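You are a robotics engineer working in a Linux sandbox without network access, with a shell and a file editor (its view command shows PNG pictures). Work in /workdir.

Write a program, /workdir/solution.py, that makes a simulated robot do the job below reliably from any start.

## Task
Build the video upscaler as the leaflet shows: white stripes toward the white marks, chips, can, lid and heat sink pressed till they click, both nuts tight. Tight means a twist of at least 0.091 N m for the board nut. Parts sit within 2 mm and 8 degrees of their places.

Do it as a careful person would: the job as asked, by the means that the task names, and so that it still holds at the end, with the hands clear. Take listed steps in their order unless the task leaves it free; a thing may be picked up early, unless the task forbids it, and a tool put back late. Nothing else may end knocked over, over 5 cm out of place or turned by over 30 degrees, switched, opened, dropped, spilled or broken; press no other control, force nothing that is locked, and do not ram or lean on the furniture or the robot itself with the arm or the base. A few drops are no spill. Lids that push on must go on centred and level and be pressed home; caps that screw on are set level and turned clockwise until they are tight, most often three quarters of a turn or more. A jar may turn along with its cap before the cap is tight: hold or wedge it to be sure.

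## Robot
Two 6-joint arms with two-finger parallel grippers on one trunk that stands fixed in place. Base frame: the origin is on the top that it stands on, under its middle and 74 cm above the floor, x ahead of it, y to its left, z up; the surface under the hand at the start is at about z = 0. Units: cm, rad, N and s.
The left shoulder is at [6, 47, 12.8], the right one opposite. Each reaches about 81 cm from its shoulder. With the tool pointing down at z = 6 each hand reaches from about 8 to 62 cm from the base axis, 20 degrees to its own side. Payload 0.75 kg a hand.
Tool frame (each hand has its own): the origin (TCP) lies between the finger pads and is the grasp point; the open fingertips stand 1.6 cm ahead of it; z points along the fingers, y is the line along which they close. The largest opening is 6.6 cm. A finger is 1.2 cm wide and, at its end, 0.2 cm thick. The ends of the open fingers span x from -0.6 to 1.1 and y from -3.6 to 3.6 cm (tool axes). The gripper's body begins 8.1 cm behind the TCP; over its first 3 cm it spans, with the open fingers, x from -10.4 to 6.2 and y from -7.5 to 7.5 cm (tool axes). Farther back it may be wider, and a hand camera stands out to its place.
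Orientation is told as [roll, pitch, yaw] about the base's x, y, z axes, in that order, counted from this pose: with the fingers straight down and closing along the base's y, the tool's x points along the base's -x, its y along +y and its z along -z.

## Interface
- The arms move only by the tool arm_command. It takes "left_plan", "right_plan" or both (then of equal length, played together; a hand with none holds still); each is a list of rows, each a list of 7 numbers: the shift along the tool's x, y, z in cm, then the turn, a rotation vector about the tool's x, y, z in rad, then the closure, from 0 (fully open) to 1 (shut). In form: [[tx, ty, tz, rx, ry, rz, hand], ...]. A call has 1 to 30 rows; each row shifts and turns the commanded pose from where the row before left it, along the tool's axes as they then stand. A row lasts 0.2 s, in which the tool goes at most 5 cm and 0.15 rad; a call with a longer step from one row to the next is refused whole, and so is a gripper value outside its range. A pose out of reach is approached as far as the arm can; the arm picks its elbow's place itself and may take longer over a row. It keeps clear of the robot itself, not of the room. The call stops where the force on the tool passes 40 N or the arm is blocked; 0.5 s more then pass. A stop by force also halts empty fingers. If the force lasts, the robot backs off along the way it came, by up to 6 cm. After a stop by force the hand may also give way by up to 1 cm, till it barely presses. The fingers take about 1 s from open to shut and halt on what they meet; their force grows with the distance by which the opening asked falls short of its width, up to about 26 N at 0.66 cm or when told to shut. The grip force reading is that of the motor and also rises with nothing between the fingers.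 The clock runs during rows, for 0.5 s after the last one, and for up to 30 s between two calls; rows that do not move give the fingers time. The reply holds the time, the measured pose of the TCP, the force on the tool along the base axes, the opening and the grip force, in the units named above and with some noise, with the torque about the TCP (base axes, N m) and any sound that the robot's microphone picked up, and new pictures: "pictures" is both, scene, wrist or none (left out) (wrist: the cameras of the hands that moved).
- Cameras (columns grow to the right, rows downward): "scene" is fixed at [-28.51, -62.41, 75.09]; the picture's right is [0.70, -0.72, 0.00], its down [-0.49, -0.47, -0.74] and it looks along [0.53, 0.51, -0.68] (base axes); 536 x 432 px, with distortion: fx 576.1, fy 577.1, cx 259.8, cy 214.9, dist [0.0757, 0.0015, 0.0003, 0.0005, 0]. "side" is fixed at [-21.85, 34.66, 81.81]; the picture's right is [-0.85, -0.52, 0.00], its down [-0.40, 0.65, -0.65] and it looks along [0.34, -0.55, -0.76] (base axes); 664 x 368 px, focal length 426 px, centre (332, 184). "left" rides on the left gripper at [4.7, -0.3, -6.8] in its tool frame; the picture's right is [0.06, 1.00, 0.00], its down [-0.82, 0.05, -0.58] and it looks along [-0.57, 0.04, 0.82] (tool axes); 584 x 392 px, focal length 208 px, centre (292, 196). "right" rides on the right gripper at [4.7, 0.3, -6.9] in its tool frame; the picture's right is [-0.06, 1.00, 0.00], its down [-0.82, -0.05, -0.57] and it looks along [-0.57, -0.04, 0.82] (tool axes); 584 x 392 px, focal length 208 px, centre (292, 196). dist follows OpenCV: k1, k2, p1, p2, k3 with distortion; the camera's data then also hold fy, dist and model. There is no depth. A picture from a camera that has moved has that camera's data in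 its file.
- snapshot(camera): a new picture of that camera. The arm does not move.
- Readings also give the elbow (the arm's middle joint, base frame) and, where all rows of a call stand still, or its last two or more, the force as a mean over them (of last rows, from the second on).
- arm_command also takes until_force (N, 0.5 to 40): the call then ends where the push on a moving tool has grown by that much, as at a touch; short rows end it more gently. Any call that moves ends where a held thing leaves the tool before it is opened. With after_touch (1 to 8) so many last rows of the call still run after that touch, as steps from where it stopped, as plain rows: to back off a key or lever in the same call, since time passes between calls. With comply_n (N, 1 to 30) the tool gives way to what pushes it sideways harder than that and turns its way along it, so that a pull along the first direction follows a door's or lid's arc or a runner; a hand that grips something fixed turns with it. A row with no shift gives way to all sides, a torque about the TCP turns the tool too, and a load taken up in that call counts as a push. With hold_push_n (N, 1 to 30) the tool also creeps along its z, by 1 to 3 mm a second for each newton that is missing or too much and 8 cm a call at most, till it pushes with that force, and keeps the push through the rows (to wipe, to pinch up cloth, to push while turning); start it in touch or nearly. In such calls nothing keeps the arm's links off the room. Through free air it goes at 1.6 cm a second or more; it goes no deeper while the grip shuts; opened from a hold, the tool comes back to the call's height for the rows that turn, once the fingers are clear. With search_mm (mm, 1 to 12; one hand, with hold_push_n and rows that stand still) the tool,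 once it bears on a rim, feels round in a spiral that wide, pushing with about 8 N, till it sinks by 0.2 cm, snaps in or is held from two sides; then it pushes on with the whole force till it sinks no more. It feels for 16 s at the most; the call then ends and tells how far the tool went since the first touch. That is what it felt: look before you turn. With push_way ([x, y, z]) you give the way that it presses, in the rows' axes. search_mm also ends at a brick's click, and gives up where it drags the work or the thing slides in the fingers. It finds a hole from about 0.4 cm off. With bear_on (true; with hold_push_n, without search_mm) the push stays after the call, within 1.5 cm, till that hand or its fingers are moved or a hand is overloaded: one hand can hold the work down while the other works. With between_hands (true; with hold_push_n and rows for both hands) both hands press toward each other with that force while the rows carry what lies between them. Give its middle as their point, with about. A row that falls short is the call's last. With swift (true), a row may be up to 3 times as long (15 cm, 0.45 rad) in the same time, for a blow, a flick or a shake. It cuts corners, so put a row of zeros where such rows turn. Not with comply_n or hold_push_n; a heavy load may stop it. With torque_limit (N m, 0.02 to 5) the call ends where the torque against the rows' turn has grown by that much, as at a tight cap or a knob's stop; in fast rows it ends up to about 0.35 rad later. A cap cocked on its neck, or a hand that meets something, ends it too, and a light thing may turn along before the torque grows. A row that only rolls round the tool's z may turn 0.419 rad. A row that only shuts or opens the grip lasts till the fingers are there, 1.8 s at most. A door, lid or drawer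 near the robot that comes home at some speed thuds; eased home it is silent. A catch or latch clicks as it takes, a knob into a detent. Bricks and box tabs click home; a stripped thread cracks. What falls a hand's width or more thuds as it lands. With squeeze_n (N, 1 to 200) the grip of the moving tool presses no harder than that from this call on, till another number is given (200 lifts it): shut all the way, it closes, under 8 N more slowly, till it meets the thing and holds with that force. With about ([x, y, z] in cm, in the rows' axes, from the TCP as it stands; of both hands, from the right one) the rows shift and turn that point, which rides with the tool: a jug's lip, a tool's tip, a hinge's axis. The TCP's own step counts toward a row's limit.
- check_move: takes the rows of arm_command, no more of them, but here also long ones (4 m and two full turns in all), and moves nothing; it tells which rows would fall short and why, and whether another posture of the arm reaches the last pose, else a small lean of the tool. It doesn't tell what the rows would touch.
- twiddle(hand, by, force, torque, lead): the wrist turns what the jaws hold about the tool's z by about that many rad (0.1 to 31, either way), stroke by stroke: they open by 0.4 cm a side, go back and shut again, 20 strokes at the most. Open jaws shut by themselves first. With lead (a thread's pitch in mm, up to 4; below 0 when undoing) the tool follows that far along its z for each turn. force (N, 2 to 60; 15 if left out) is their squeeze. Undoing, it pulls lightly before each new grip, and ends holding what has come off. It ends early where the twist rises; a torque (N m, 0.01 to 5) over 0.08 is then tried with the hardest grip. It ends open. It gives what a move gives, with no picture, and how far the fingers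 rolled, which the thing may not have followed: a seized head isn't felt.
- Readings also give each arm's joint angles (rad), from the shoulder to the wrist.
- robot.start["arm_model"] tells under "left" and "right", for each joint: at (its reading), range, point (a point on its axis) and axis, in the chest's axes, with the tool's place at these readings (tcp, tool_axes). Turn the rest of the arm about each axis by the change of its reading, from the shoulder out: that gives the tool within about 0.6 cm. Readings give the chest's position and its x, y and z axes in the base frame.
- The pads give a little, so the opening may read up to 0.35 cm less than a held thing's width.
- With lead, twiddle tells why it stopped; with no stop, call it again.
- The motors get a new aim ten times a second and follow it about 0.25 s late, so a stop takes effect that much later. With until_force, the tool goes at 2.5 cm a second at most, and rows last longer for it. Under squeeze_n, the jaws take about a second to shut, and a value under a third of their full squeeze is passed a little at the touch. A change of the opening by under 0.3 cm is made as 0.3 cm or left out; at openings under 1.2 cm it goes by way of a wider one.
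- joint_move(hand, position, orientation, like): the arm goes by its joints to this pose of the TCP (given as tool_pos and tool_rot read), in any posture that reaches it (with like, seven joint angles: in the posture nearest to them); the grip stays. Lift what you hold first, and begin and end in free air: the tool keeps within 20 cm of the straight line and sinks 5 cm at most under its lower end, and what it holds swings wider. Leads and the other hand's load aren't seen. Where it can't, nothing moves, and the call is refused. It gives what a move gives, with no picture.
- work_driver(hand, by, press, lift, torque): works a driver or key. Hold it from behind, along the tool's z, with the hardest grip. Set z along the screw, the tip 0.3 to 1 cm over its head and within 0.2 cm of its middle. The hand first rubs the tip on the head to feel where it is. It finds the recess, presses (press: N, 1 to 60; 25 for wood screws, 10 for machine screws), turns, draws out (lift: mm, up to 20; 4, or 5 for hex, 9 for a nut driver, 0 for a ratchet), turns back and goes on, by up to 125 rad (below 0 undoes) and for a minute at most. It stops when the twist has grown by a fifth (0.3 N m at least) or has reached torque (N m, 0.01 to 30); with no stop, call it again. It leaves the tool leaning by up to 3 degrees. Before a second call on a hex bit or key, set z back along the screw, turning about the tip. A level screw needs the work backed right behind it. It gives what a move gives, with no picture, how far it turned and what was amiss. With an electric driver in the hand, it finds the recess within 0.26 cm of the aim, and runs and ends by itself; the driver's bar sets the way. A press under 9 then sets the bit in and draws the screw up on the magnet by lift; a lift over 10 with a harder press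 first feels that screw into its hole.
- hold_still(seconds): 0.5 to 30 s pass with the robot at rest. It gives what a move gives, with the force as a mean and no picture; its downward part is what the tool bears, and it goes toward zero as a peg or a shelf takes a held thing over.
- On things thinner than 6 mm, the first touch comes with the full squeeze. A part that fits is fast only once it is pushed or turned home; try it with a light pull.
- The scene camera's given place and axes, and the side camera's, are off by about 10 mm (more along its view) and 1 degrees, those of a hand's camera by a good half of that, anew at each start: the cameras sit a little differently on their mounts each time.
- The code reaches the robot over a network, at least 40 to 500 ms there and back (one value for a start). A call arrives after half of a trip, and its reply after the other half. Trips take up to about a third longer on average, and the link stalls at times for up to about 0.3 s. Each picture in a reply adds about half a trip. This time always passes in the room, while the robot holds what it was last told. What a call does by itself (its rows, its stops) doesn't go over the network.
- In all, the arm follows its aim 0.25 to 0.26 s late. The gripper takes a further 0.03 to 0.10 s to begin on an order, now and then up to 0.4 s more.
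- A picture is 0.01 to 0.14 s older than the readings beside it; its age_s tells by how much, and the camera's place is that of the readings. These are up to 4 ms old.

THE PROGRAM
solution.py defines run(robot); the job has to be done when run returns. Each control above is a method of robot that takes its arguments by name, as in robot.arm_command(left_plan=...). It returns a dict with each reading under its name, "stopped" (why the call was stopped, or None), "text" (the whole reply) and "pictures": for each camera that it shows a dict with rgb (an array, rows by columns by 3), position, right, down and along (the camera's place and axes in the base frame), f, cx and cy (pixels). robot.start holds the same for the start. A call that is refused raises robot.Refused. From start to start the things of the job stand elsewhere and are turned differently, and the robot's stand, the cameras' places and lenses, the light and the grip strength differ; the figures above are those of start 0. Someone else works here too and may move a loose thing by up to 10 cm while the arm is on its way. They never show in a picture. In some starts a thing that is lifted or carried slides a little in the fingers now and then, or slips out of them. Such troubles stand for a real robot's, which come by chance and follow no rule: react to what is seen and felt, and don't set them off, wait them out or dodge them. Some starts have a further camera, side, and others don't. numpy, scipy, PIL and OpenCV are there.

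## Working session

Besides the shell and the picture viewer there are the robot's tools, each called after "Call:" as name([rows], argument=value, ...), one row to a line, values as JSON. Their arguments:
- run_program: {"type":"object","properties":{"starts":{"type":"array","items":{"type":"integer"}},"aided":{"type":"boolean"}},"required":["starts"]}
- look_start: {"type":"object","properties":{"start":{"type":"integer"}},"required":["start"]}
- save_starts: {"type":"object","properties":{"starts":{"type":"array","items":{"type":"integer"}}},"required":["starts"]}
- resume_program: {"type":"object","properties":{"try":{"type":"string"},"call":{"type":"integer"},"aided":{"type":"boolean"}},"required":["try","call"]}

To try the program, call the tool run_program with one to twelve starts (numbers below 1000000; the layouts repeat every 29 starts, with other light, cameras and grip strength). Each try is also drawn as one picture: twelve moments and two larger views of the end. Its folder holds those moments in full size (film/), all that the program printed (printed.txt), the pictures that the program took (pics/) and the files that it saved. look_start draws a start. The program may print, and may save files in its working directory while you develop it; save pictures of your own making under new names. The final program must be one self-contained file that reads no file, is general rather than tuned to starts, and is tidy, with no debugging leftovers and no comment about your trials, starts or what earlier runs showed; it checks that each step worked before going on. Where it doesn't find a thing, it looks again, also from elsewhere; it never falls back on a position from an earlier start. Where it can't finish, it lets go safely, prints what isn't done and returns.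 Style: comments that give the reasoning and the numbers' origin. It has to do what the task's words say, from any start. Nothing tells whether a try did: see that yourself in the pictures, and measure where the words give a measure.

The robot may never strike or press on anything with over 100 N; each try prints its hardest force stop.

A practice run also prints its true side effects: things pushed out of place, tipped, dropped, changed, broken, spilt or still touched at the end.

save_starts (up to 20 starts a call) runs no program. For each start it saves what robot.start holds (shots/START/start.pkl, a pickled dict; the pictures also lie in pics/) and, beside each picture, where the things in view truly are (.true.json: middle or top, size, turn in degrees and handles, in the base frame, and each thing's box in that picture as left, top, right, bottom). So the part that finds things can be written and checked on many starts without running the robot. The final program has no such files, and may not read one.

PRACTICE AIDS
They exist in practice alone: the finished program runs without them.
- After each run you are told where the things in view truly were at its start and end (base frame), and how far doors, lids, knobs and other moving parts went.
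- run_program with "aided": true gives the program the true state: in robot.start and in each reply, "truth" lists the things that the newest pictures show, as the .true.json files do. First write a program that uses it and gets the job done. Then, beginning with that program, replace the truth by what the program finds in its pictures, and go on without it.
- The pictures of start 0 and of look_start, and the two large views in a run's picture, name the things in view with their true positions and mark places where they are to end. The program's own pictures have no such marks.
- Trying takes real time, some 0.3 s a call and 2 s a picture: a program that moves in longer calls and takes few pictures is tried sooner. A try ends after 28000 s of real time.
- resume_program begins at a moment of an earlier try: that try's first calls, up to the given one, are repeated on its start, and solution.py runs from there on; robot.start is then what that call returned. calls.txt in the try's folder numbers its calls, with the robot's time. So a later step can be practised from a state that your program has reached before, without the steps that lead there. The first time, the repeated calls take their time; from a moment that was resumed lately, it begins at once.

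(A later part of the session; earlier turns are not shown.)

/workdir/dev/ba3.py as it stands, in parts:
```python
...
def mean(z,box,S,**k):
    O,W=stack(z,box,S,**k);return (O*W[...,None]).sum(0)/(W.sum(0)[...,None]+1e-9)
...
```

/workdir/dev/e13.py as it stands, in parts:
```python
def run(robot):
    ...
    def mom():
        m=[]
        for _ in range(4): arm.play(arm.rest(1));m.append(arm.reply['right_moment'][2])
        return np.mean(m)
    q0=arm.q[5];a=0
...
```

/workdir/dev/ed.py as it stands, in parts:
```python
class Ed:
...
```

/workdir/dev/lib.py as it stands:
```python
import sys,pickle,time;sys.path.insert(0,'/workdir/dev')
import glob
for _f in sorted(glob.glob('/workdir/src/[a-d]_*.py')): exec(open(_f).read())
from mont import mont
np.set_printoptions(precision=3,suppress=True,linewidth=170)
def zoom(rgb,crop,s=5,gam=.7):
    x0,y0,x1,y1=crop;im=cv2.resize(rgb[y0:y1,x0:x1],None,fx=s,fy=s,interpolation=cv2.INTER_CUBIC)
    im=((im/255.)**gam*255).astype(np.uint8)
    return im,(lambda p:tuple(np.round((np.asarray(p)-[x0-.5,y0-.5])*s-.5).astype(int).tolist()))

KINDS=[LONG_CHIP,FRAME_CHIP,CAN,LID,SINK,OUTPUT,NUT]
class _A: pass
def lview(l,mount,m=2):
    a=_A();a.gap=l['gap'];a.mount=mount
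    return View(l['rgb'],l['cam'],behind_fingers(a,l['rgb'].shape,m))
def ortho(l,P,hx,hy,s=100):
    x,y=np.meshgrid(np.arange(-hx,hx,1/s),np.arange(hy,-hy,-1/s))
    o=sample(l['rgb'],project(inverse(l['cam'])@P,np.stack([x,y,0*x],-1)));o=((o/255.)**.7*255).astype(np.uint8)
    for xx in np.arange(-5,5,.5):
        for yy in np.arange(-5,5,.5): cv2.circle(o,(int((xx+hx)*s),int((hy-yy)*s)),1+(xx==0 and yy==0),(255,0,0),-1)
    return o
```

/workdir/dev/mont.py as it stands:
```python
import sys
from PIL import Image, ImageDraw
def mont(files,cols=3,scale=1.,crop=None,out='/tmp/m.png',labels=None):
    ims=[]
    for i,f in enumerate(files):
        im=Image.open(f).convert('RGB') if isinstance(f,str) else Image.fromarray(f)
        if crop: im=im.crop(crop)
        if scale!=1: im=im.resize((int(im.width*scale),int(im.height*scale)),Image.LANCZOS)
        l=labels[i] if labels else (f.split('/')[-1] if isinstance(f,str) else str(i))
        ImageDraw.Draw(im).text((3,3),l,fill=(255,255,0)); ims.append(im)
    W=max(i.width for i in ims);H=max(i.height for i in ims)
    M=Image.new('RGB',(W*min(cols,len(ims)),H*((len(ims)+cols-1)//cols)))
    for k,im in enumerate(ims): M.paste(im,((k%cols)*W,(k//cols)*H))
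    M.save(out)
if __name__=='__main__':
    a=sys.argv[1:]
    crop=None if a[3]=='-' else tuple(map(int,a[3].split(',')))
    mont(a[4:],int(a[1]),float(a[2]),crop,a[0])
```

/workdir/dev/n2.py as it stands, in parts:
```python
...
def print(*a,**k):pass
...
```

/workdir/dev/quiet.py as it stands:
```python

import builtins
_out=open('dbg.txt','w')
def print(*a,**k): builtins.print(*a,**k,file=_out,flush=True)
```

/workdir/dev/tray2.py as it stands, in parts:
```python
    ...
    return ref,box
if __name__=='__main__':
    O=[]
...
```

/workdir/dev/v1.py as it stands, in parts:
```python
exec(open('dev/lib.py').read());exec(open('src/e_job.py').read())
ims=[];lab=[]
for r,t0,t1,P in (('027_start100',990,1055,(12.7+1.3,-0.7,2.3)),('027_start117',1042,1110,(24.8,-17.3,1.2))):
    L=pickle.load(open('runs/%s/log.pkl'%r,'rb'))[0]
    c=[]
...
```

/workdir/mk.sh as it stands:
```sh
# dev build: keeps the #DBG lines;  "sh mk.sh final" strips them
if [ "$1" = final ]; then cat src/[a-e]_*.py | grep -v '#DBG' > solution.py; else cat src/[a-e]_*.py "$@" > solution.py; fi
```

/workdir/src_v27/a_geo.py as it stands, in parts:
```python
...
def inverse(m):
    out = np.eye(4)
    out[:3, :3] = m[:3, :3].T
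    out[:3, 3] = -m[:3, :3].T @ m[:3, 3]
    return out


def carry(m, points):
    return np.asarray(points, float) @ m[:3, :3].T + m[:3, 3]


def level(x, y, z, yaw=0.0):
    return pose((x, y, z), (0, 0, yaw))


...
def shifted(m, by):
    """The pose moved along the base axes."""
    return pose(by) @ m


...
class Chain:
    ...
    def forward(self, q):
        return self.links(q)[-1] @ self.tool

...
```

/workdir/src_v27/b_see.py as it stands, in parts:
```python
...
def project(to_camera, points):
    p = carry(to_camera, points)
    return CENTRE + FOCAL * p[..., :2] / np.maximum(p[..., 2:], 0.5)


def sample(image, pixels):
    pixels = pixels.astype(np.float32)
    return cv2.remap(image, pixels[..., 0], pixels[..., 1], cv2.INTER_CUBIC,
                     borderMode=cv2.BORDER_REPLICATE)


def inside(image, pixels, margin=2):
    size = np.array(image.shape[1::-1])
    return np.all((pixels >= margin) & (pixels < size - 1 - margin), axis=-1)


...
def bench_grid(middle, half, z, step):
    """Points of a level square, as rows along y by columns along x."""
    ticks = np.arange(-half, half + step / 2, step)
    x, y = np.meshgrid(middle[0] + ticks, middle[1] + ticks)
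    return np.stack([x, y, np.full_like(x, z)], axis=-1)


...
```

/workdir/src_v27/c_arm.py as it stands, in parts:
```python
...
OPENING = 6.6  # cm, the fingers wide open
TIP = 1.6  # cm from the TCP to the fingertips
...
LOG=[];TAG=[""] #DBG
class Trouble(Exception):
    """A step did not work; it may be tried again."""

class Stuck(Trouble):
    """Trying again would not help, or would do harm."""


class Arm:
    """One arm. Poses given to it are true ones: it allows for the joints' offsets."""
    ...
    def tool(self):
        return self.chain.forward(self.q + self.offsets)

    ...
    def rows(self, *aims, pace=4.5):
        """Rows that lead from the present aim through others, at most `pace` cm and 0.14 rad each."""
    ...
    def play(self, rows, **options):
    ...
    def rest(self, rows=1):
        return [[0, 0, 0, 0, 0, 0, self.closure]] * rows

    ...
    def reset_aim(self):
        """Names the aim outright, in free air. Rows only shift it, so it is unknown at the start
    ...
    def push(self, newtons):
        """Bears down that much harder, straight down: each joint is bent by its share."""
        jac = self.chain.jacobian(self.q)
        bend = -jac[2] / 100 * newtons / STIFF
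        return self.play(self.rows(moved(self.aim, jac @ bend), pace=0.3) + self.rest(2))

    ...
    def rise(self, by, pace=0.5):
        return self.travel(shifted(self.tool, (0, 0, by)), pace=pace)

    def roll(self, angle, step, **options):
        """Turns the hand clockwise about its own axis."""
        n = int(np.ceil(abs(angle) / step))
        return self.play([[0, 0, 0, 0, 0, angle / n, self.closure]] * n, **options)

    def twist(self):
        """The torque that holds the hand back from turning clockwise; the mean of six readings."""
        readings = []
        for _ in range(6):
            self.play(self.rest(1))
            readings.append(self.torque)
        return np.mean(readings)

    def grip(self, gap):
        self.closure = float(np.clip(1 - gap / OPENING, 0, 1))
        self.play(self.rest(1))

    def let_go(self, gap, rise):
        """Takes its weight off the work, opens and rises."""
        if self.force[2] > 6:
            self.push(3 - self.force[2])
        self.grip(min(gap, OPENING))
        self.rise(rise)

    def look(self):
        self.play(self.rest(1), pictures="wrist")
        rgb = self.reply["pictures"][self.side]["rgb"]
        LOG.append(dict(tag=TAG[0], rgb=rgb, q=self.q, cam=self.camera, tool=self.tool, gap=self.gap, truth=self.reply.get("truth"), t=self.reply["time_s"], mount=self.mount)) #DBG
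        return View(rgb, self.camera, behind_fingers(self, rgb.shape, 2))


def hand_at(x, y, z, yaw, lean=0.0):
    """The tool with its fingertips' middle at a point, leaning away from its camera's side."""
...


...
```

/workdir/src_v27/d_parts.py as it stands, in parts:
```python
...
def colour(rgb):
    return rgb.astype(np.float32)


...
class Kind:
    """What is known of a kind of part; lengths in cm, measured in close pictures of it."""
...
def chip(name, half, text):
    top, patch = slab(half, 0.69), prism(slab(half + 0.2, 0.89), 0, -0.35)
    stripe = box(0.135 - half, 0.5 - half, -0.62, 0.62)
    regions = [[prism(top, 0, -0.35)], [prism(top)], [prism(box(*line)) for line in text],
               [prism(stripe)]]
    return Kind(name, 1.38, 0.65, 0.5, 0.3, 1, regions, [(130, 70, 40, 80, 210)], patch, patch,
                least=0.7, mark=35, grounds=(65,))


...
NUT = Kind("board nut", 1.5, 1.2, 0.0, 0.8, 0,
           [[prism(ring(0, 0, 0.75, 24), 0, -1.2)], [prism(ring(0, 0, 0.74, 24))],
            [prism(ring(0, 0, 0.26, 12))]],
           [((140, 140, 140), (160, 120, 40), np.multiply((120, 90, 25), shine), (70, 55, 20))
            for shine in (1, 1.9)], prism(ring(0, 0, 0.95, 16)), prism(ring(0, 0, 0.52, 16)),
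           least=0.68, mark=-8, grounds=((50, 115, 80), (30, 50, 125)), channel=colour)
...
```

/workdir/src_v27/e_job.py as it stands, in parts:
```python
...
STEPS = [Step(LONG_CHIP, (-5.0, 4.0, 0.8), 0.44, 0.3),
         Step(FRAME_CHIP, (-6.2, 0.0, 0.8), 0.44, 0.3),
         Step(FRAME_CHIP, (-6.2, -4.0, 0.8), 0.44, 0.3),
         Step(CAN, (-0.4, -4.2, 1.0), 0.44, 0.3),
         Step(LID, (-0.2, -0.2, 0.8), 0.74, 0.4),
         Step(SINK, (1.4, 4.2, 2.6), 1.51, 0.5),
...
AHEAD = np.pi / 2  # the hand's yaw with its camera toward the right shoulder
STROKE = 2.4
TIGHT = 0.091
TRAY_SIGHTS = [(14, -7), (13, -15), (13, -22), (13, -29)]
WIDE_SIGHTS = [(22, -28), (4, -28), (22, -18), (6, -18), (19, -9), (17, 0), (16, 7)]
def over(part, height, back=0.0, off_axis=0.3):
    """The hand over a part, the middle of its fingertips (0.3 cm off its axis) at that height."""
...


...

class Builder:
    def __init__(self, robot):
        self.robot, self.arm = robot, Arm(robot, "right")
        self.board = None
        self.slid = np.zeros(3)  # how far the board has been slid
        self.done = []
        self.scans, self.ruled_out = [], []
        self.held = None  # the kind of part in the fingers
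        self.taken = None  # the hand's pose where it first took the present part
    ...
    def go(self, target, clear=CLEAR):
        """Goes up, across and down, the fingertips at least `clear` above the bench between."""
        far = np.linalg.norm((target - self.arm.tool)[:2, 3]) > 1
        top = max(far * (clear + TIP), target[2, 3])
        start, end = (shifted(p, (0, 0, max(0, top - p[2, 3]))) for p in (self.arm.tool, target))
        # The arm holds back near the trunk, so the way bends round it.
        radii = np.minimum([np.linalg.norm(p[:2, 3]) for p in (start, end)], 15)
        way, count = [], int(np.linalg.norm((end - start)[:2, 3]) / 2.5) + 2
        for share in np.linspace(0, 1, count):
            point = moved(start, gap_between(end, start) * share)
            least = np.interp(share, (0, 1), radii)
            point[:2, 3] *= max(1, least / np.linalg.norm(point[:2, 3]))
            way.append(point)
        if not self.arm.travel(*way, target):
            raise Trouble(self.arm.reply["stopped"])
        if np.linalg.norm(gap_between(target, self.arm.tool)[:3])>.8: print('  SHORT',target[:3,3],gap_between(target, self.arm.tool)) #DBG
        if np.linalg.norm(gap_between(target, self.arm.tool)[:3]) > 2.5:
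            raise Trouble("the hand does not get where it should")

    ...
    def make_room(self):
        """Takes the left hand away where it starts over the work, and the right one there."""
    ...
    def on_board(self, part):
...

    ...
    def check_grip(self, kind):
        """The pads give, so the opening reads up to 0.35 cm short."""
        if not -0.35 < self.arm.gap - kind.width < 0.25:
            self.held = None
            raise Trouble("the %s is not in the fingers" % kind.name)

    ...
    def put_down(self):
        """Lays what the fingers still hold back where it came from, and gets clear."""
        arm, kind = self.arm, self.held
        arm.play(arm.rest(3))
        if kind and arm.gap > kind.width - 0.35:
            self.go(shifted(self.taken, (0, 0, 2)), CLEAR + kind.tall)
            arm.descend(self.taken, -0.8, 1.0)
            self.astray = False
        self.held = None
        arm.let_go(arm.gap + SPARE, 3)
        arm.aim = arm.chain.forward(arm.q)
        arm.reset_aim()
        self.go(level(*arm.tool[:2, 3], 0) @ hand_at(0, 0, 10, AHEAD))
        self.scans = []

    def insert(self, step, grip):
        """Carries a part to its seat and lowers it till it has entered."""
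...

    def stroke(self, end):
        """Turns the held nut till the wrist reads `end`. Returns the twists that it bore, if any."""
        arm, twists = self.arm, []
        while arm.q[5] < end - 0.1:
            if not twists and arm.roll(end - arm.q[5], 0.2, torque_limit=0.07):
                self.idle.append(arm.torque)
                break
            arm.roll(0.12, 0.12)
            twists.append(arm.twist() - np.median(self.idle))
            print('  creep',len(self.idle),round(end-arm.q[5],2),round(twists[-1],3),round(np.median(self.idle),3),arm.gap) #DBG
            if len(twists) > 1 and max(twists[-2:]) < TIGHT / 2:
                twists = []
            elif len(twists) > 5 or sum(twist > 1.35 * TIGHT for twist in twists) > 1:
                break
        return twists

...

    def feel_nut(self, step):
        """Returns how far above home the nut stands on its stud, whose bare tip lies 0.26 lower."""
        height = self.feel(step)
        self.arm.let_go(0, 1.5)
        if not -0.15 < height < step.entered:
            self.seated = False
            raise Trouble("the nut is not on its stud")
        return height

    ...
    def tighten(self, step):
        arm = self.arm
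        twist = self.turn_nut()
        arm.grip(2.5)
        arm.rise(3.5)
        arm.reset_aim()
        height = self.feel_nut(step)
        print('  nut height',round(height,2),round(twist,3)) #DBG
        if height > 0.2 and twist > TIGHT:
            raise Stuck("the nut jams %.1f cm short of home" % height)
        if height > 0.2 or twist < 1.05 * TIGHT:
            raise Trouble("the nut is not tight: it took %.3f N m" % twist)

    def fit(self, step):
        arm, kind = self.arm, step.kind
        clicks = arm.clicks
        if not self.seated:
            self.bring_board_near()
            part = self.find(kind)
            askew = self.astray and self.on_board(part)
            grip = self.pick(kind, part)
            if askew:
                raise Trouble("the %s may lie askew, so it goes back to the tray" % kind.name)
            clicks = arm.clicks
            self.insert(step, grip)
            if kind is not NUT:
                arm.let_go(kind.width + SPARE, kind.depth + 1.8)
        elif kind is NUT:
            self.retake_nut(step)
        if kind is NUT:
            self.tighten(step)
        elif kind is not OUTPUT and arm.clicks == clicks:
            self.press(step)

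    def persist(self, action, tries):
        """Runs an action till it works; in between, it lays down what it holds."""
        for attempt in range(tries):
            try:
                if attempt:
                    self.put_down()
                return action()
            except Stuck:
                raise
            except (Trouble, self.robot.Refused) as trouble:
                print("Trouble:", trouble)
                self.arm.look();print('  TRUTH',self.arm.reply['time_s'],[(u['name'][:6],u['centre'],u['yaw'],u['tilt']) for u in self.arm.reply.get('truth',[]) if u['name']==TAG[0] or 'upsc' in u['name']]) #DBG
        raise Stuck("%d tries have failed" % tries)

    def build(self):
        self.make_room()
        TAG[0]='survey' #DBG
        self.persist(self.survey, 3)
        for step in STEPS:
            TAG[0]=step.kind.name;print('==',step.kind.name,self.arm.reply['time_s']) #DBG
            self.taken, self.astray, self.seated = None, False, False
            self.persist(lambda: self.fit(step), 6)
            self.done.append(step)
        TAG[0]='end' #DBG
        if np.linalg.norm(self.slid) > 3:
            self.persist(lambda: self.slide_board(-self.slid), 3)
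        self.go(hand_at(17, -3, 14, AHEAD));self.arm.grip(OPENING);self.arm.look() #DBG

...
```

```bash
cd /workdir; cat > dev/p28.py <<'E'
import sys;sys.path.insert(0,'dev')
from ed import Ed
r=Ed('src/e_job.py')
r('''        top = max(far * (clear + TIP), target[2, 3])
        start, end = (shifted(p, (0, 0, max(0, top - p[2, 3]))) for p in (self.arm.tool, target))
''','''        start, end = (shifted(p, (0, 0, max(0, far * (clear + TIP) - p[2, 3])))
                      for p in (self.arm.tool, target))
''')
r('''        """The pads give, so the opening reads up to 0.35 cm short."""
        if not -0.35 < self.arm.gap - kind.width < 0.25:
''','''        """The pads give, so the opening reads short; if it is wider, a rim is pinched as well."""
        if not -0.35 < self.arm.gap - kind.width < 0.08:
''')
r('''        arm.play(arm.rest(3))
        if kind and arm.gap > kind.width - 0.35:''','''        arm.play(arm.rest(1))
        if kind and arm.gap > kind.width - 0.35:''')
r('''        self.go(level(*arm.tool[:2, 3], 0) @ hand_at(0, 0, 10, AHEAD))
''','''        self.go(hand_at(*TRAY_SIGHTS[0], 13, AHEAD))
''')
a=open('src/e_job.py').read()
i,j=a.index('    def stroke('),a.index('    def feel_nut(')
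r(a[i:j],'''    def stroke(self, end, twists):
        """Turns the held nut till the wrist reads `end`, and notes the twists that it bears."""
        arm, creeps = self.arm, 0
        while arm.q[5] < end - 0.1 and creeps < 6 and surely_borne(twists) < 1.35 * TIGHT:
            if creeps == 0 and arm.roll(end - arm.q[5], 0.2, torque_limit=0.07):
                self.idle.append(arm.torque)
                twists.clear()
                break
            arm.roll(0.12, 0.12)
            twists.append(arm.twist() - np.median(self.idle))
            print('  creep',len(self.idle),round(end-arm.q[5],2),round(twists[-1],3),round(np.median(self.idle),3),arm.gap) #DBG
            creeps += 1
            if creeps > 1 and max(twists[-2:]) < TIGHT / 2:
                break

    def turn_nut(self, step):
        """Screws the held nut down stroke by stroke. Returns the twist that it surely took."""
        arm, twists = self.arm, []
        end, height = arm.q[5] + STROKE / 2, arm.tool[2, 3]
        lowest = over(self.board @ step.seat, -NUT.depth)[2, 3]
        s='' #DBG
        for _ in range(26):
            self.check_grip(NUT)
            self.stroke(end, twists)
            if surely_borne(twists) > 1.2 * TIGHT or len(twists) > 15:
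                break
            arm.ease()
            s+=' %.0f|'%arm.force[2] #DBG
            arm.grip(2.3)
            arm.roll(end - STROKE - arm.q[5], 0.4)
            height = max(lowest, height - PITCH * STROKE / (2 * np.pi))
            s+='%d'%(100*(arm.tool[2,3]-height)) #DBG
            if abs(arm.tool[2, 3] - height) > 0.15:
                arm.push(2 * np.sign(arm.tool[2, 3] - height))
            arm.grip(0)
        print('  strokes',s) #DBG
        print('  nut',_,arm.tool[:3,3],round(arm.tool[2,3]-lowest,2)) #DBG
        # Fingertips that rub on the output board, 0.4 cm lower, would add to the twist.
        return surely_borne(twists) * (arm.tool[2, 3] > lowest - 0.3)

''')
r('twist = self.turn_nut()','twist = self.turn_nut(step)')
r('''        if height > 0.2 and twist > TIGHT:
            raise Stuck("the nut jams %.1f cm short of home" % height)
''','')
r('''            except Stuck:
                raise
''','')
r('raise Stuck("%d tries','raise Trouble("%d tries')
r('''TIGHT = 0.091
''','''PITCH = 0.1
TIGHT = 0.091
''')
r('''class Builder:''','''def surely_borne(twists):
    """The mean of the two highest readings, which a single false one cannot carry."""
    return np.mean(sorted([0, 0, *twists])[-2:])


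class Builder:''')
r('''            askew = self.astray and self.on_board(part)
''','''            askew = self.astray
''')
r('self.persist(lambda: self.fit(step), 6)','self.persist(lambda: self.fit(step), 8)')
r=Ed('src/c_arm.py')
r('''class Stuck(Trouble):
    """Trying again would not help, or would do harm."""


''','')
r('''    def let_go(self, gap, rise):
        """Takes its weight off the work, opens and rises."""
        if self.force[2] > 6:
            self.push(3 - self.force[2])
''','''    def ease(self):
        """Takes the arm's weight off the work, so that the hand stays put when it opens."""
        self.play(self.rest(3))
        if self.force[2] > 6:
            self.push(4 - self.force[2])

    def let_go(self, gap, rise):
        self.ease()
''')
r=Ed('src/d_parts.py')
r('Kind(name, 1.38,','Kind(name, 1.55,')
E
python3 dev/p28.py; grep -n Stuck src/*; grep -n "creeps > 1" -B12 -A3 src/e_job.py | head -5
```

```text
398-    def stroke(self, end, twists):
399-        """Turns the held nut till the wrist reads `end`, and notes the twists that it bears."""
400-        arm, creeps = self.arm, 0
401-        while arm.q[5] < end - 0.1 and creeps < 6 and surely_borne(twists) < 1.35 * TIGHT:
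402-            if creeps == 0 and arm.roll(end - arm.q[5], 0.2, torque_limit=0.07):
```

```bash
cd /workdir; cat > dev/drop1.py <<'E'

# ---- dev: each part slips out once on its way; the program's own recovery follows
import random
def run(robot):
    np.set_printoptions(precision=3,suppress=True,linewidth=200)
    b=Builder(robot);arm=b.arm
    rng=random.Random(SEED+int(abs(robot.start['right_tool_pos'][0]*1000+robot.start['left_ft_force'][0]*77)))
    play=arm.play;st={}
    def hooked(rows,**k):
        if st.get('mode') and b.held and arm.closure==1:
            st['calls']=st.get('calls',0)+1
            n=None
            if st['mode']=='transit' and len(rows)>10: n=max(2,int(len(rows)*rng.uniform(.1,1)))
            if st['mode']=='descend' and len(rows)<3 and 'pictures' not in k and b.on_board(arm.tool):
                st['k']-=1
                if st['k']<0: n=0
            if n is not None:
                print('HOOK',st['mode'],n,len(rows),arm.tool[:3,3]);st['mode']=None
                c=1-(arm.gap+.5)/OPENING
                play(rows[:n]+[r[:6]+[c] for r in (rows[n:n+2]+arm.rest(2))])
                play(arm.rest(4));arm.aim=arm.chain.forward(arm.q)
                b.held=None
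                raise Trouble('hook')
        return play(rows,**k)
    arm.play=hooked
    def tighten(step):
        arm.roll(1.2,0.2);arm.ease();arm.grip(2.5);arm.rise(3.5);arm.reset_aim();print('nut at',b.feel_nut(step))
    b.tighten=tighten
    try:
        b.make_room();b.persist(b.survey,3)
        for step in STEPS:
            kind=step.kind;TAG[0]=kind.name;print('==',kind.name,arm.reply['time_s'])
            b.taken,b.astray,b.seated=None,False,False
            st.clear();st.update(mode=rng.choice(['transit','descend','descend']),k=rng.randrange(0,8))
            try:
                b.persist(lambda:b.fit(step),5);print('HOOK done')
            except Trouble as t:
                print('HOOK FAILED',t);b.put_down()
            b.done.append(step)
        b.go(hand_at(17, -3, 14, AHEAD));arm.grip(OPENING);arm.look()
    except Exception:
        import traceback;print(traceback.format_exc())
    import pickle;pickle.dump((LOG,b.board,None,arm.offsets,arm.mount),open('log.pkl','wb'))
    print('END',arm.reply['time_s'])
SEED=1
E
sh mk.sh dev/quiet.py dev/drop1.py; python3 -c "import solution"
```

```text
(no output)
```

Call:
run_program(starts=[100,103,105,107,118,122], aided=true)

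```text
start 100: the program ran to its end; ended at 2975 s after 2126 calls; force stops 0; side effects: none; picture: runs/029_start100/film.png
truly, at the start (base frame, cm): upscaler board middle [15.5, -0.2, 1.7], turned -85.0 degrees; output board middle [9.9, -30.8, 1.1], turned -102.0 degrees; long scaler chip middle [20.9, -21.7, 1.2], turned -102.0 degrees; frame store chip middle [16.6, -19.7, 1.2], turned -102.0 degrees; frame store chip middle [12.1, -18.8, 1.2], turned -102.0 degrees; clock can middle [7.9, -17.7, 1.3], turned -102.0 degrees; shield lid middle [7.4, -23.8, 0.8], turned -102.0 degrees; heat sink middle [12.9, -24.9, 1.5], turned -102.0 degrees; board nut middle [19.7, -28.6, 1.0], turned -102.0 degrees; board nut middle [18.7, -33.6, 1.0], turned -102.0 degrees; chip tray middle [13.5, -25.2, 0.7], turned -102.0 degrees
truly, at the end (base frame, cm): upscaler board middle [15.4, 0.2, 1.7], turned -85.0 degrees; output board middle [16.0, -6.5, 2.9], turned -85.0 degrees; long scaler chip middle [20.0, -11.8, 0.3], turned -155.0 degrees; frame store chip middle [15.4, 7.9, 2.0], turned 157.0 degrees; frame store chip middle [10.8, 5.9, 2.0], turned -85.0 degrees; clock can middle [11.2, 0.2, 2.0], turned -85.0 degrees; shield lid middle [9.1, -18.4, 1.3], turned -5.0 degrees; heat sink middle [19.7, -0.9, 2.9], turned -85.0 degrees; board nut middle [18.4, -35.1, 1.1], turned 10.0 degrees; board nut middle [29.6, 4.3, 0.8], turned -54.0 degrees; leaflet middle [40.8, -4.6, 13.3], turned -85.0 degrees; chip tray middle [13.6, -24.7, 0.7], turned -102.0 degrees

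start 103: the program ran to its end; ended at 4897 s after 2799 calls; force stops 0; side effects: none; picture: runs/029_start103/film.png
truly, at the start (base frame, cm): upscaler board middle [16.3, 0.2, 1.7], turned -79.0 degrees; output board middle [8.5, -31.8, 1.1], turned -89.0 degrees; long scaler chip middle [17.4, -20.5, 1.2], turned -89.0 degrees; frame store chip middle [12.7, -19.5, 1.2], turned -89.0 degrees; frame store chip middle [8.1, -19.6, 1.2], turned -89.0 degrees; clock can middle [3.7, -19.4, 1.3], turned -89.0 degrees; shield lid middle [4.6, -25.4, 0.8], turned -89.0 degrees; heat sink middle [10.2, -25.4, 1.5], turned -89.0 degrees; board nut middle [17.6, -27.5, 1.0], turned -89.0 degrees; board nut middle [17.7, -32.7, 1.0], turned -89.0 degrees; chip tray middle [10.8, -25.5, 0.7], turned -89.0 degrees; leaflet middle [41.4, -1.2, 13.3], turned -95.0 degrees
truly, at the end (base frame, cm): upscaler board middle [16.2, 0.1, 1.7], turned -79.0 degrees; output board middle [17.5, -6.6, 2.9], turned -79.0 degrees; long scaler chip middle [19.2, 5.8, 2.0], turned -79.0 degrees; frame store chip middle [15.1, 6.2, 2.0], turned -79.0 degrees; frame store chip middle [12.0, 4.6, 2.0], turned -77.0 degrees; clock can middle [12.5, -2.9, 1.8], turned -95.0 degrees; shield lid middle [9.2, -12.2, 0.4], turned 18.0 degrees; heat sink middle [15.0, -18.7, 1.1], turned -112.0 degrees; board nut middle [21.9, -5.7, 3.4], turned -81.0 degrees; board nut middle [13.2, -7.4, 3.4], turned -146.0 degrees; chip tray middle [10.9, -25.3, 0.7], turned -89.0 degrees; leaflet middle [49.0, -2.9, 13.3], turned -84.0 degrees

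start 105: the program ran to its end; ended at 2053 s after 1906 calls; force stops 0; side effects: none; picture: runs/029_start105/film.png
truly, at the start (base frame, cm): upscaler board middle [16.1, 4.7, 1.7], turned -102.0 degrees; output board middle [11.0, -30.3, 1.1], turned -89.0 degrees; long scaler chip middle [19.7, -18.9, 1.2], turned -89.0 degrees; frame store chip middle [15.1, -18.0, 1.2], turned -89.0 degrees; frame store chip middle [10.5, -18.1, 1.2], turned -89.0 degrees; clock can middle [6.1, -18.0, 1.3], turned -89.0 degrees; shield lid middle [7.1, -24.0, 0.8], turned -89.0 degrees; heat sink middle [12.7, -23.9, 1.5], turned -89.0 degrees; board nut middle [20.1, -25.9, 1.0], turned -89.0 degrees; board nut middle [20.2, -31.1, 1.0], turned -89.0 degrees; chip tray middle [13.3, -24.0, 0.7], turned -89.0 degrees; leaflet middle [42.6, -4.0, 13.3], turned -90.0 degrees
truly, at the end (base frame, cm): upscaler board middle [17.0, 0.5, 1.7], turned -97.0 degrees; output board middle [16.2, -6.2, 2.9], turned -96.0 degrees; long scaler chip middle [21.5, 5.0, 1.9], turned -97.0 degrees; frame store chip middle [17.7, 6.6, 2.0], turned -96.0 degrees; frame store chip middle [13.7, 7.1, 1.9], turned -98.0 degrees; clock can middle [12.9, 1.3, 2.0], turned -97.0 degrees; shield lid middle [16.8, 0.7, 1.8], turned -97.0 degrees; heat sink middle [21.0, -1.4, 2.9], turned -97.0 degrees; board nut middle [19.4, -20.5, 1.0], turned 177.0 degrees; board nut middle [20.6, -6.8, 3.4], turned -165.0 degrees; chip tray middle [14.7, -23.4, 0.7], turned -89.0 degrees; leaflet middle [42.6, -4.0, 13.3], turned -90.0 degrees

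start 107: the program ran to its end; ended at 4016 s after 3282 calls; force stops 0; side effects: none; picture: runs/029_start107/film.png
truly, at the start (base frame, cm): upscaler board middle [17.1, -1.5, 1.7], turned -87.0 degrees; output board middle [8.9, -31.4, 1.1], turned -90.0 degrees; long scaler chip middle [17.9, -20.2, 1.2], turned -90.0 degrees; frame store chip middle [13.3, -19.2, 1.2], turned -90.0 degrees; frame store chip middle [8.7, -19.2, 1.2], turned -90.0 degrees; clock can middle [4.3, -19.0, 1.3], turned -90.0 degrees; shield lid middle [5.1, -25.0, 0.8], turned -90.0 degrees; heat sink middle [10.7, -25.0, 1.5], turned -90.0 degrees; board nut middle [18.1, -27.2, 1.0], turned -90.0 degrees; board nut middle [18.1, -32.4, 1.0], turned -90.0 degrees; chip tray middle [11.3, -25.2, 0.7], turned -90.0 degrees
truly, at the end (base frame, cm):

start 118: the program ran to its end; ended at 3129 s after 2125 calls; force stops 0; side effects: none; picture: runs/029_start118/film.png
truly, at the start (base frame, cm): upscaler board middle [18.4, -0.2, 1.7], turned -75.0 degrees; output board middle [10.6, -31.2, 1.1], turned -90.0 degrees; long scaler chip middle [19.6, -20.0, 1.2], turned -90.0 degrees; frame store chip middle [15.0, -19.0, 1.2], turned -90.0 degrees; frame store chip middle [10.4, -19.0, 1.2], turned -90.0 degrees; clock can middle [6.0, -18.8, 1.3], turned -90.0 degrees; shield lid middle [6.8, -24.8, 0.8], turned -90.0 degrees; heat sink middle [12.4, -24.8, 1.5], turned -90.0 degrees; board nut middle [19.8, -27.0, 1.0], turned -90.0 degrees; board nut middle [19.8, -32.2, 1.0], turned -90.0 degrees; chip tray middle [13.0, -25.0, 0.7], turned -90.0 degrees
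truly, at the end (base frame, cm): upscaler board middle [18.5, -0.2, 1.7], turned -74.0 degrees; output board middle [20.3, -6.7, 2.9], turned -74.0 degrees; long scaler chip middle [20.9, 5.7, 2.0], turned -73.0 degrees; frame store chip middle [16.7, 5.8, 2.0], turned -75.0 degrees; frame store chip middle [12.9, 4.6, 1.9], turned -74.0 degrees; clock can middle [14.4, -1.0, 2.0], turned -74.0 degrees; shield lid middle [18.2, -0.1, 1.8], turned -74.0 degrees; heat sink middle [17.2, -19.6, 1.1], turned -15.0 degrees; board nut middle [24.6, -5.5, 3.4], turned -144.0 degrees; leaflet middle [39.7, -2.8, 13.3], turned -90.0 degrees; chip tray middle [13.2, -24.6, 0.7], turned -90.0 degrees

start 122: the program ran to its end; ended at 3283 s after 2280 calls; force stops 0; side effects: none; picture: runs/029_start122/film.png
truly, at the start (base frame, cm): upscaler board middle [16.9, -0.3, 1.7], turned -90.0 degrees; output board middle [11.7, -31.5, 1.1], turned -99.0 degrees; long scaler chip middle [22.3, -21.8, 1.2], turned -99.0 degrees; frame store chip middle [17.9, -20.1, 1.2], turned -99.0 degrees; frame store chip middle [13.3, -19.5, 1.2], turned -99.0 degrees; clock can middle [9.0, -18.6, 1.3], turned -99.0 degrees; shield lid middle [8.9, -24.6, 0.8], turned -99.0 degrees; heat sink middle [14.4, -25.5, 1.5], turned -99.0 degrees; board nut middle [21.4, -28.8, 1.0], turned -99.0 degrees; board nut middle [20.6, -33.9, 1.0], turned -99.0 degrees; chip tray middle [15.0, -25.8, 0.7], turned -99.0 degrees
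truly, at the end (base frame, cm): upscaler board middle [16.9, -0.4, 1.7], turned -90.0 degrees; output board middle [17.0, -7.1, 2.9], turned -90.0 degrees; long scaler chip middle [20.9, 4.7, 2.0], turned -90.0 degrees; frame store chip middle [16.9, 6.2, 2.1], turned -89.0 degrees; frame store chip middle [12.9, 5.9, 2.0], turned -89.0 degrees; clock can middle [12.7, 0.0, 2.0], turned -90.0 degrees; shield lid middle [16.7, -0.2, 1.8], turned -90.0 degrees; heat sink middle [19.7, -23.3, 1.1], turned -39.0 degrees; board nut middle [12.5, -7.2, 3.4], turned -159.0 degrees; board nut middle [21.3, -7.1, 3.4], turned -92.0 degrees; leaflet middle [40.2, 1.6, 13.3], turned -88.0 degrees; chip tray middle [15.3, -25.2, 0.7], turned -98.0 degrees
```

```bash
cd /workdir; cat > dev/d2.py <<'E'
import glob,sys,re
for f in sorted(glob.glob('runs/%s*/dbg.txt'%sys.argv[1])):
    print('##',f.split('/')[1]);out='';first=True
    for l in open(f):
        l=l.rstrip()
        if l.startswith('== '):
            if out: print(out)
            out=l[3:9];last=None
        elif l.startswith('HOOK d') and 'done' in l: out+=' DONE'
        elif l.startswith('HOOK FAILED'): out+=' FAILED'
        elif l.startswith('HOOK'): out+=' '+l.split()[1][0]
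        elif l.startswith('Trouble'):
            t=l[9:]
            for k,v in (('hook',''),('not to be seen','unseen'),('askew','askew'),('not in the fingers','nogrip'),('get round','noround'),('slid','slid'),('not enter','noenter'),('not in its seat','noseat'),('click','noclick'),('reach','reach')):
                if k in t: t=v;break
            out+=' '+t
        elif l.startswith('  TRUTH'):
            T=eval(l[l.index('['):]);T=[(c,y,t) for n,c,y,t in T if n!='upscal' and not (t==0 and (c[2] in(1.9,3.4,3.0) or c[1]<-17.5 and c[2] in (1.2,1.0)))]
            s=' '.join('<%.0f,%.0f,%.1f y%d t%d>'%(*c,y,t) for c,y,t in T)
            if s!=last: out+=s
            last=s
        elif 'Error' in l: out+=l
    print(out)
E
python3 dev/d2.py 029
```

```text
## 029_start100
long s t <20,-12,0.3 y-155 t180> unseen unseen noround unseen FAILED
frame  t <15,7,2.2 y158 t0> askew<15,7,2.2 y158 t0> <12,-19,2.2 y-101 t0> slid<15,7,2.2 y157 t0> <15,6,3.9 y-85 t3> slid<15,8,2.0 y156 t15> <15,6,4.1 y-85 t10> slid<15,8,2.0 y156 t17> <15,6,3.8 y-85 t7> FAILED
frame  d <15,8,2.0 y156 t17> <11,6,2.0 y-85 t0> unseen unseen unseen unseen FAILED
clock  d <11,0,2.1 y-85 t0> askew<11,0,3.1 y-86 t0> slid<11,0,3.6 y-85 t1> DONE
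shield t <9,-19,1.3 y-5 t165> unseen unseen unseen unseen FAILED
heat s t <19,-4,2.5 y-90 t0> askew<19,-4,3.5 y-91 t0> DONE
output d <16,-7,2.9 y-85 t0> askew<16,-7,4.0 y-85 t0> slid<16,-6,4.9 y-85 t3> DONE
board  d <30,4,0.8 y-54 t24> askew<20,-28,2.0 y-102 t0> <30,4,0.8 y-54 t24> stopped in row 8 (right hand): the held thing left the tool; the commanded pose is now the measured one<18,-35,1.1 y10 t90> <30,4,0.8 y-54 t24> unseen unseen FAILED
board  unseen<18,-35,1.1 y10 t90> <30,4,0.8 y-54 t24> unseen unseen unseen unseen FAILED
## 029_start103
long s d <19,6,2.0 y-79 t0> unseen unseen unseen unseen FAILED
frame  d <15,6,2.0 y-79 t0> askew<15,6,2.0 y-79 t0> <8,-20,2.3 y-89 t0> noenter<15,6,2.0 y-78 t0> <15,7,3.7 y-79 t1> noenter<15,6,2.0 y-79 t0> <15,6,3.5 y-79 t1> noenter<15,6,2.0 y-79 t0> <15,6,3.7 y-79 t1> FAILED
frame  d <15,6,2.0 y-79 t0> <12,5,2.0 y-78 t18> unseen the hand does not get where it should the hand does not get where it should unseen FAILED
clock  t <13,-3,1.8 y-95 t180> unseen unseen unseen unseen FAILED
shield t  unseen unseen unseen unseen FAILED
heat s t  unseen unseen unseen unseen FAILED
output d  askew DONE
board  d  askew noenter slid noenter FAILED
board  d  askew DONE
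## 029_start105
long s t  askew<20,-19,2.2 y-88 t0> DONE
frame  d <18,6,2.1 y-98 t8> askew<18,6,2.1 y-98 t8> <10,-18,2.2 y-89 t0> slid<18,6,2.1 y-98 t8> <18,6,3.8 y-97 t6> noenter<18,7,2.0 y-98 t0> <18,7,3.5 y-98 t1> noenter<18,7,2.0 y-97 t0> <18,7,3.5 y-98 t1> FAILED
frame  d <18,7,2.0 y-97 t0> <14,7,2.0 y-98 t0> askew<18,7,2.0 y-97 t0> DONE
clock  d <13,1,2.1 y-97 t0> askew<13,1,3.2 y-97 t0> DONE
shield d <17,0,2.0 y-98 t0> askew DONE
heat s d  askew<21,-2,3.9 y-96 t0> DONE
output t <13,-21,1.1 y-92 t0> askew<13,-21,2.1 y-91 t0> DONE
board  t <18,-21,1.0 y177 t180> askew<18,-21,1.0 y177 t180> <20,-31,2.0 y-90 t0> DONE
board  noround<18,-21,1.0 y177 t180> noround noround noround<19,-21,1.0 y177 t180> noround FAILED
## 029_start107
long s d <21,4,2.0 y-87 t0> unseen unseen unseen unseen FAILED
frame  d <17,5,2.0 y-87 t1> askew<17,5,2.0 y-87 t0> <9,-19,2.3 y-90 t0> noenter<17,5,2.0 y-87 t0> <17,5,3.5 y-87 t1> noenter noenter<17,5,2.0 y-86 t0> <17,5,3.4 y-87 t2> FAILED
frame  t <17,5,2.0 y-86 t0> <16,-18,0.7 y-116 t180> noround unseen<17,5,2.0 y-86 t0> <17,-18,0.7 y-116 t180> noround unseen FAILED
clock  d <13,-1,2.1 y-87 t0> askew<13,-1,3.2 y-87 t0> unseen<4,-18,1.0 y-91 t90> unseen unseen FAILED
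shield t <9,-11,0.4 y96 t180> unseen unseen unseen unseen FAILED
heat s d <22,-6,2.6 y-149 t90> askew<22,-6,3.7 y76 t90> noenter<22,-3,5.3 y55 t91> noenter<21,-3,5.3 y90 t91> noenter<22,-2,5.3 y-59 t90> FAILED
output d <18,-8,3.4 y-86 t27> unseen<17,-7,3.0 y-87 t30> unseen unseen unseen FAILED
board  d <19,-4,2.0 y43 t0> askew<19,-4,2.0 y43 t0> <19,-32,2.1 y-90 t0> noenter<19,-4,2.0 y43 t0> <22,-8,4.7 y-87 t1> noenter<19,-4,2.0 y43 t0> <22,-8,4.6 y-87 t1> noenter<19,-4,2.0 y43 t0> <22,-8,4.5 y-86 t1> FAILED
board  t <19,-4,2.0 y43 t0> <4,-6,0.7 y-35 t90> askew<19,-4,3.1 y45 t0> <4,-6,0.7 y-35 t90> DONE
## 029_start118
long s d <21,6,2.0 y-75 t0> unseen unseen unseen unseen FAILED
frame  d <17,6,2.0 y-74 t0> askew<17,6,2.0 y-74 t0> <10,-19,2.3 y-90 t0> noenter<17,6,2.0 y-74 t0> <17,6,3.5 y-75 t1> noenter<17,6,2.0 y-75 t0> <17,6,3.4 y-75 t1> slid<17,6,2.0 y-74 t0> <17,6,3.4 y-75 t1> FAILED
frame  d <17,6,2.0 y-74 t0> <13,5,2.0 y-75 t0> askew<17,6,2.0 y-74 t0> <13,5,3.1 y-74 t0> DONE
clock  d <14,-1,2.1 y-74 t0> askew<14,-1,3.2 y-75 t0> DONE
shield d <18,-0,2.0 y-75 t0> askew<18,0,3.1 y-75 t0> DONE
heat s t <17,-20,1.1 y-15 t90> unseen unseen unseen unseen FAILED
output d <20,-7,2.9 y-75 t0> askew<20,-7,4.0 y-75 t0> DONE
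board  d <28,-14,0.6 y-85 t0> askew<28,-14,0.6 y-85 t0> <20,-32,2.1 y-90 t0> DONE
board  unseen<28,-14,0.6 y-85 t0> unseen unseen unseen unseen FAILED
## 029_start122
long s d <21,5,2.0 y-91 t1> unseen<21,5,2.0 y-91 t0> unseen unseen unseen FAILED
frame  d <17,6,2.2 y-90 t0> askew<17,6,2.2 y-90 t0> <13,-19,2.4 y-99 t4> slid<17,6,2.2 y-89 t2> <17,6,3.8 y-90 t3> slid<17,6,2.1 y-89 t3> <17,6,3.9 y-90 t3> slid<17,6,2.1 y-89 t3> <17,6,4.0 y-91 t3> FAILED
frame  d <17,6,2.1 y-89 t3> <13,6,2.0 y-91 t2> unseen<17,6,2.1 y-89 t3> <13,6,2.0 y-91 t0> unseen unseen unseen FAILED
clock  d <13,0,2.1 y-90 t0> askew<13,0,3.2 y-91 t1> DONE
shield d <17,-0,2.0 y-90 t0> askew<17,0,3.0 y-91 t1> DONE
heat s t <19,-24,1.1 y-41 t90> nogrip<20,-24,1.1 y-39 t90> unseen<19,-24,1.1 y-39 t90> unseen unseen FAILED
output d <17,-12,1.2 y-90 t14> askew<17,-12,2.3 y-90 t15> DONE
board  d  askew<22,-28,2.0 y-90 t0> slid<21,-7,4.9 y-90 t2> slid<21,-7,4.9 y-91 t2> slid<21,-7,4.8 y-90 t1> FAILED
board  d  askew<12,-7,4.5 y-96 t0> DONE
```

```bash
cd /workdir; cat > dev/df1.py <<'E'
exec(open('dev/lib.py').read());exec(open('src/e_job.py').read())
def scans(r):
    L,board,_,_,mount=pickle.load(open('runs/%s/log.pkl'%r,'rb'))
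    S={}
    for l in L:
        p=carry(l['tool'],[0,0,TIP])
        if abs(p[2]-13)<.7 and l['gap']>6:
            for s in [(13,-22),(14,-10),(17,2),(14,-7),(13,-15),(13,-29)]:
                if np.hypot(p[0]-s[0],p[1]-s[1])<1: S.setdefault(s,[]).append(l)
    return S,mount
def top(l,mount,grid):
    v=lview(l,mount,4);px=project(inverse(v.camera),grid)
    seen=inside(v.rgb,px)&(sample(v.hidden,px)==0)
    return np.log(np.maximum(sample(cv2.GaussianBlur(colour(v.rgb),(0,0),.7),px),0)+20),seen
if __name__=='__main__':
    S,mount=scans('028_start107')
    print({k:len(v) for k,v in S.items()})
    grid=bench_grid((16,-12),26,1.2,.1)[:,110:-110]
    ims=[]
    k=np.ones((3,3),np.uint8)
    for s,i in (((17,2),3),((14,-10),3),((13,-22),7),((13,-29),4)):
        (a,sa),(b,sb)=top(S[s][i-1-(s==(13,-22))],mount,grid),top(S[s][i],mount,grid)
        d=np.maximum(b-cv2.dilate(a,k),cv2.erode(a,k)-b).max(axis=2)*(sa&sb)
        ims+=[np.uint8(np.clip(np.exp(b)-20,0,255)*sb[...,None])[::-1],np.uint8(np.clip(d*1000,0,255))[::-1,:,None].repeat(3,2)]
    mont(ims[::2]+ims[1::2],4,.9,out='m.png')
E
python3 dev/df1.py
```

```text
{(14, -7): 11, (13, -15): 11, (13, -22): 20, (13, -29): 11, (14, -10): 9, (17, 2): 9}
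```

View /workdir/m.png

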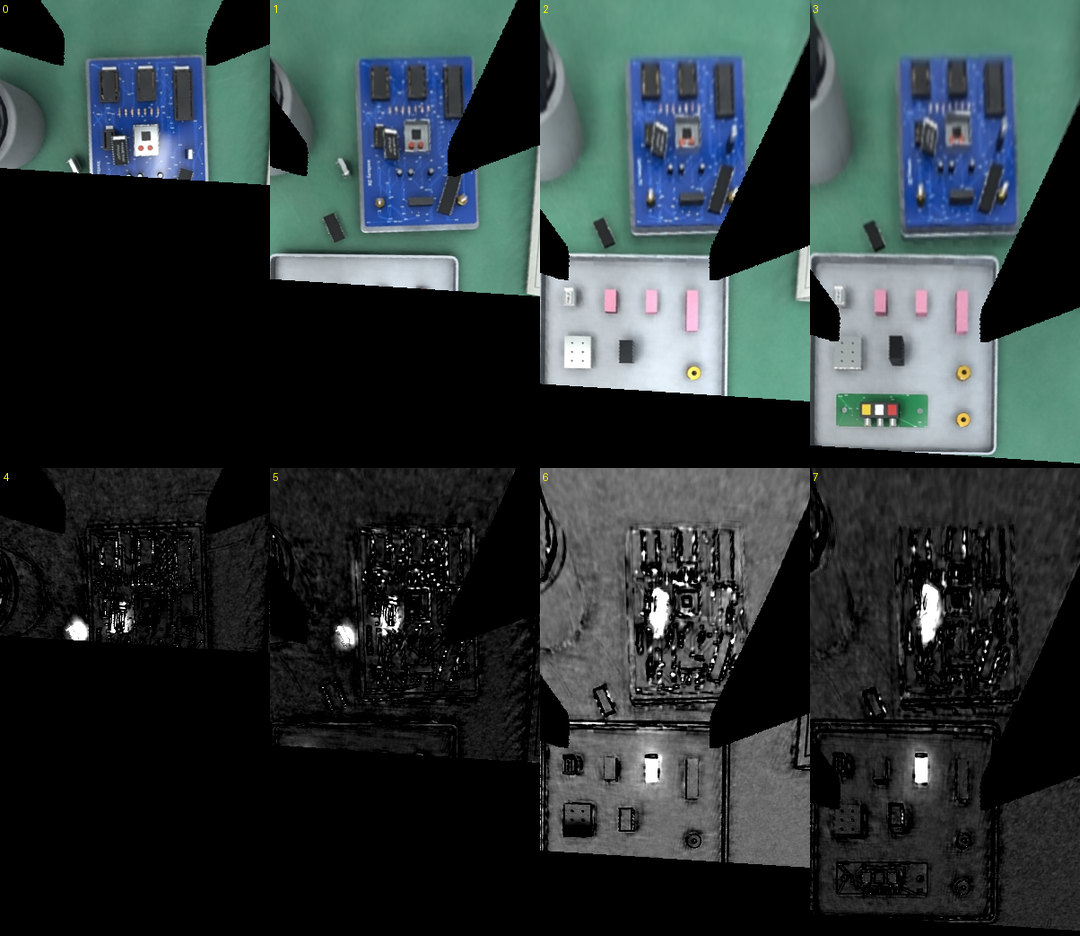

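```bash
cd /workdir; cat > dev/df2.py <<'E'
exec(open('dev/df1.py').read().split("if __name__")[0])
ims=[];lab=[]
for r in sorted(glob.glob('runs/02[57]*'))[::2]:
    r=r.split('/')[1];S,mount=scans(r)
    grid=bench_grid((22,-20),32,0,.25)[:,20:-30]
    out=np.zeros(grid.shape,np.uint8)
    for s in [(13,-29),(13,-22),(13,-15),(14,-7)]:
        if s not in S: continue
        a,seen=top(S[s][0],mount,grid);out[seen]=np.clip(np.exp(a)-20,0,255)[seen]
    for x in range(0,50,10):
        for y in range(-50,12,10): cv2.circle(out,(int((x+10)/.25)-20,int((y+52)/.25)),1,(255,0,0),-1)
    ims.append(out[::-1]);lab.append(r[-3:])
mont(ims,6,.9,out='m.png',labels=lab)
E
python3 dev/df2.py; grep -n -B6 "does not get where" runs/029_start103/dbg.txt | cut -c1-200 | head -24
```

```text
344- recog 0.52 84 0.55 [ 15.22  -13.312   1.55 ] 89.5
345- recog 0.62 52 0.72 [  5.488 -32.847   1.55 ] -3.1
346-  SHORT [  5.788 -32.863   5.15 ] [ 0.557 -1.702 -0.936 -0.01   0.     0.561]
347- recog 0.60 57 0.51 [  6.782 -32.997   1.55 ] 179.0
348- recog 0.10 -1 0.16 [  4.265 -31.365 -15.554] 164.0
349-  SHORT [22.412  2.616  7.65 ] [-15.727  12.459  -1.361  -0.005   0.02    0.54 ]
350:Trouble: the hand does not get where it should
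--
366- recog 0.54 66 0.39 [13.55  -0.361  2.45 ] -79.2
367- recog 0.63 54 0.72 [  5.494 -32.88    1.55 ] -1.4
368-  SHORT [  5.794 -32.887   5.15 ] [ 0.586 -1.795 -0.976 -0.01  -0.005  0.578]
369- recog 0.59 49 0.52 [  6.787 -32.987   1.55 ] 178.8
370- recog 0.07 -1 0.19 [  4.157 -32.038 -12.796] -16.6
371-  SHORT [  9.511 -23.09    6.75 ] [-4.426  2.299 -0.851 -0.006  0.005  0.57 ]
372:Trouble: the hand does not get where it should
```

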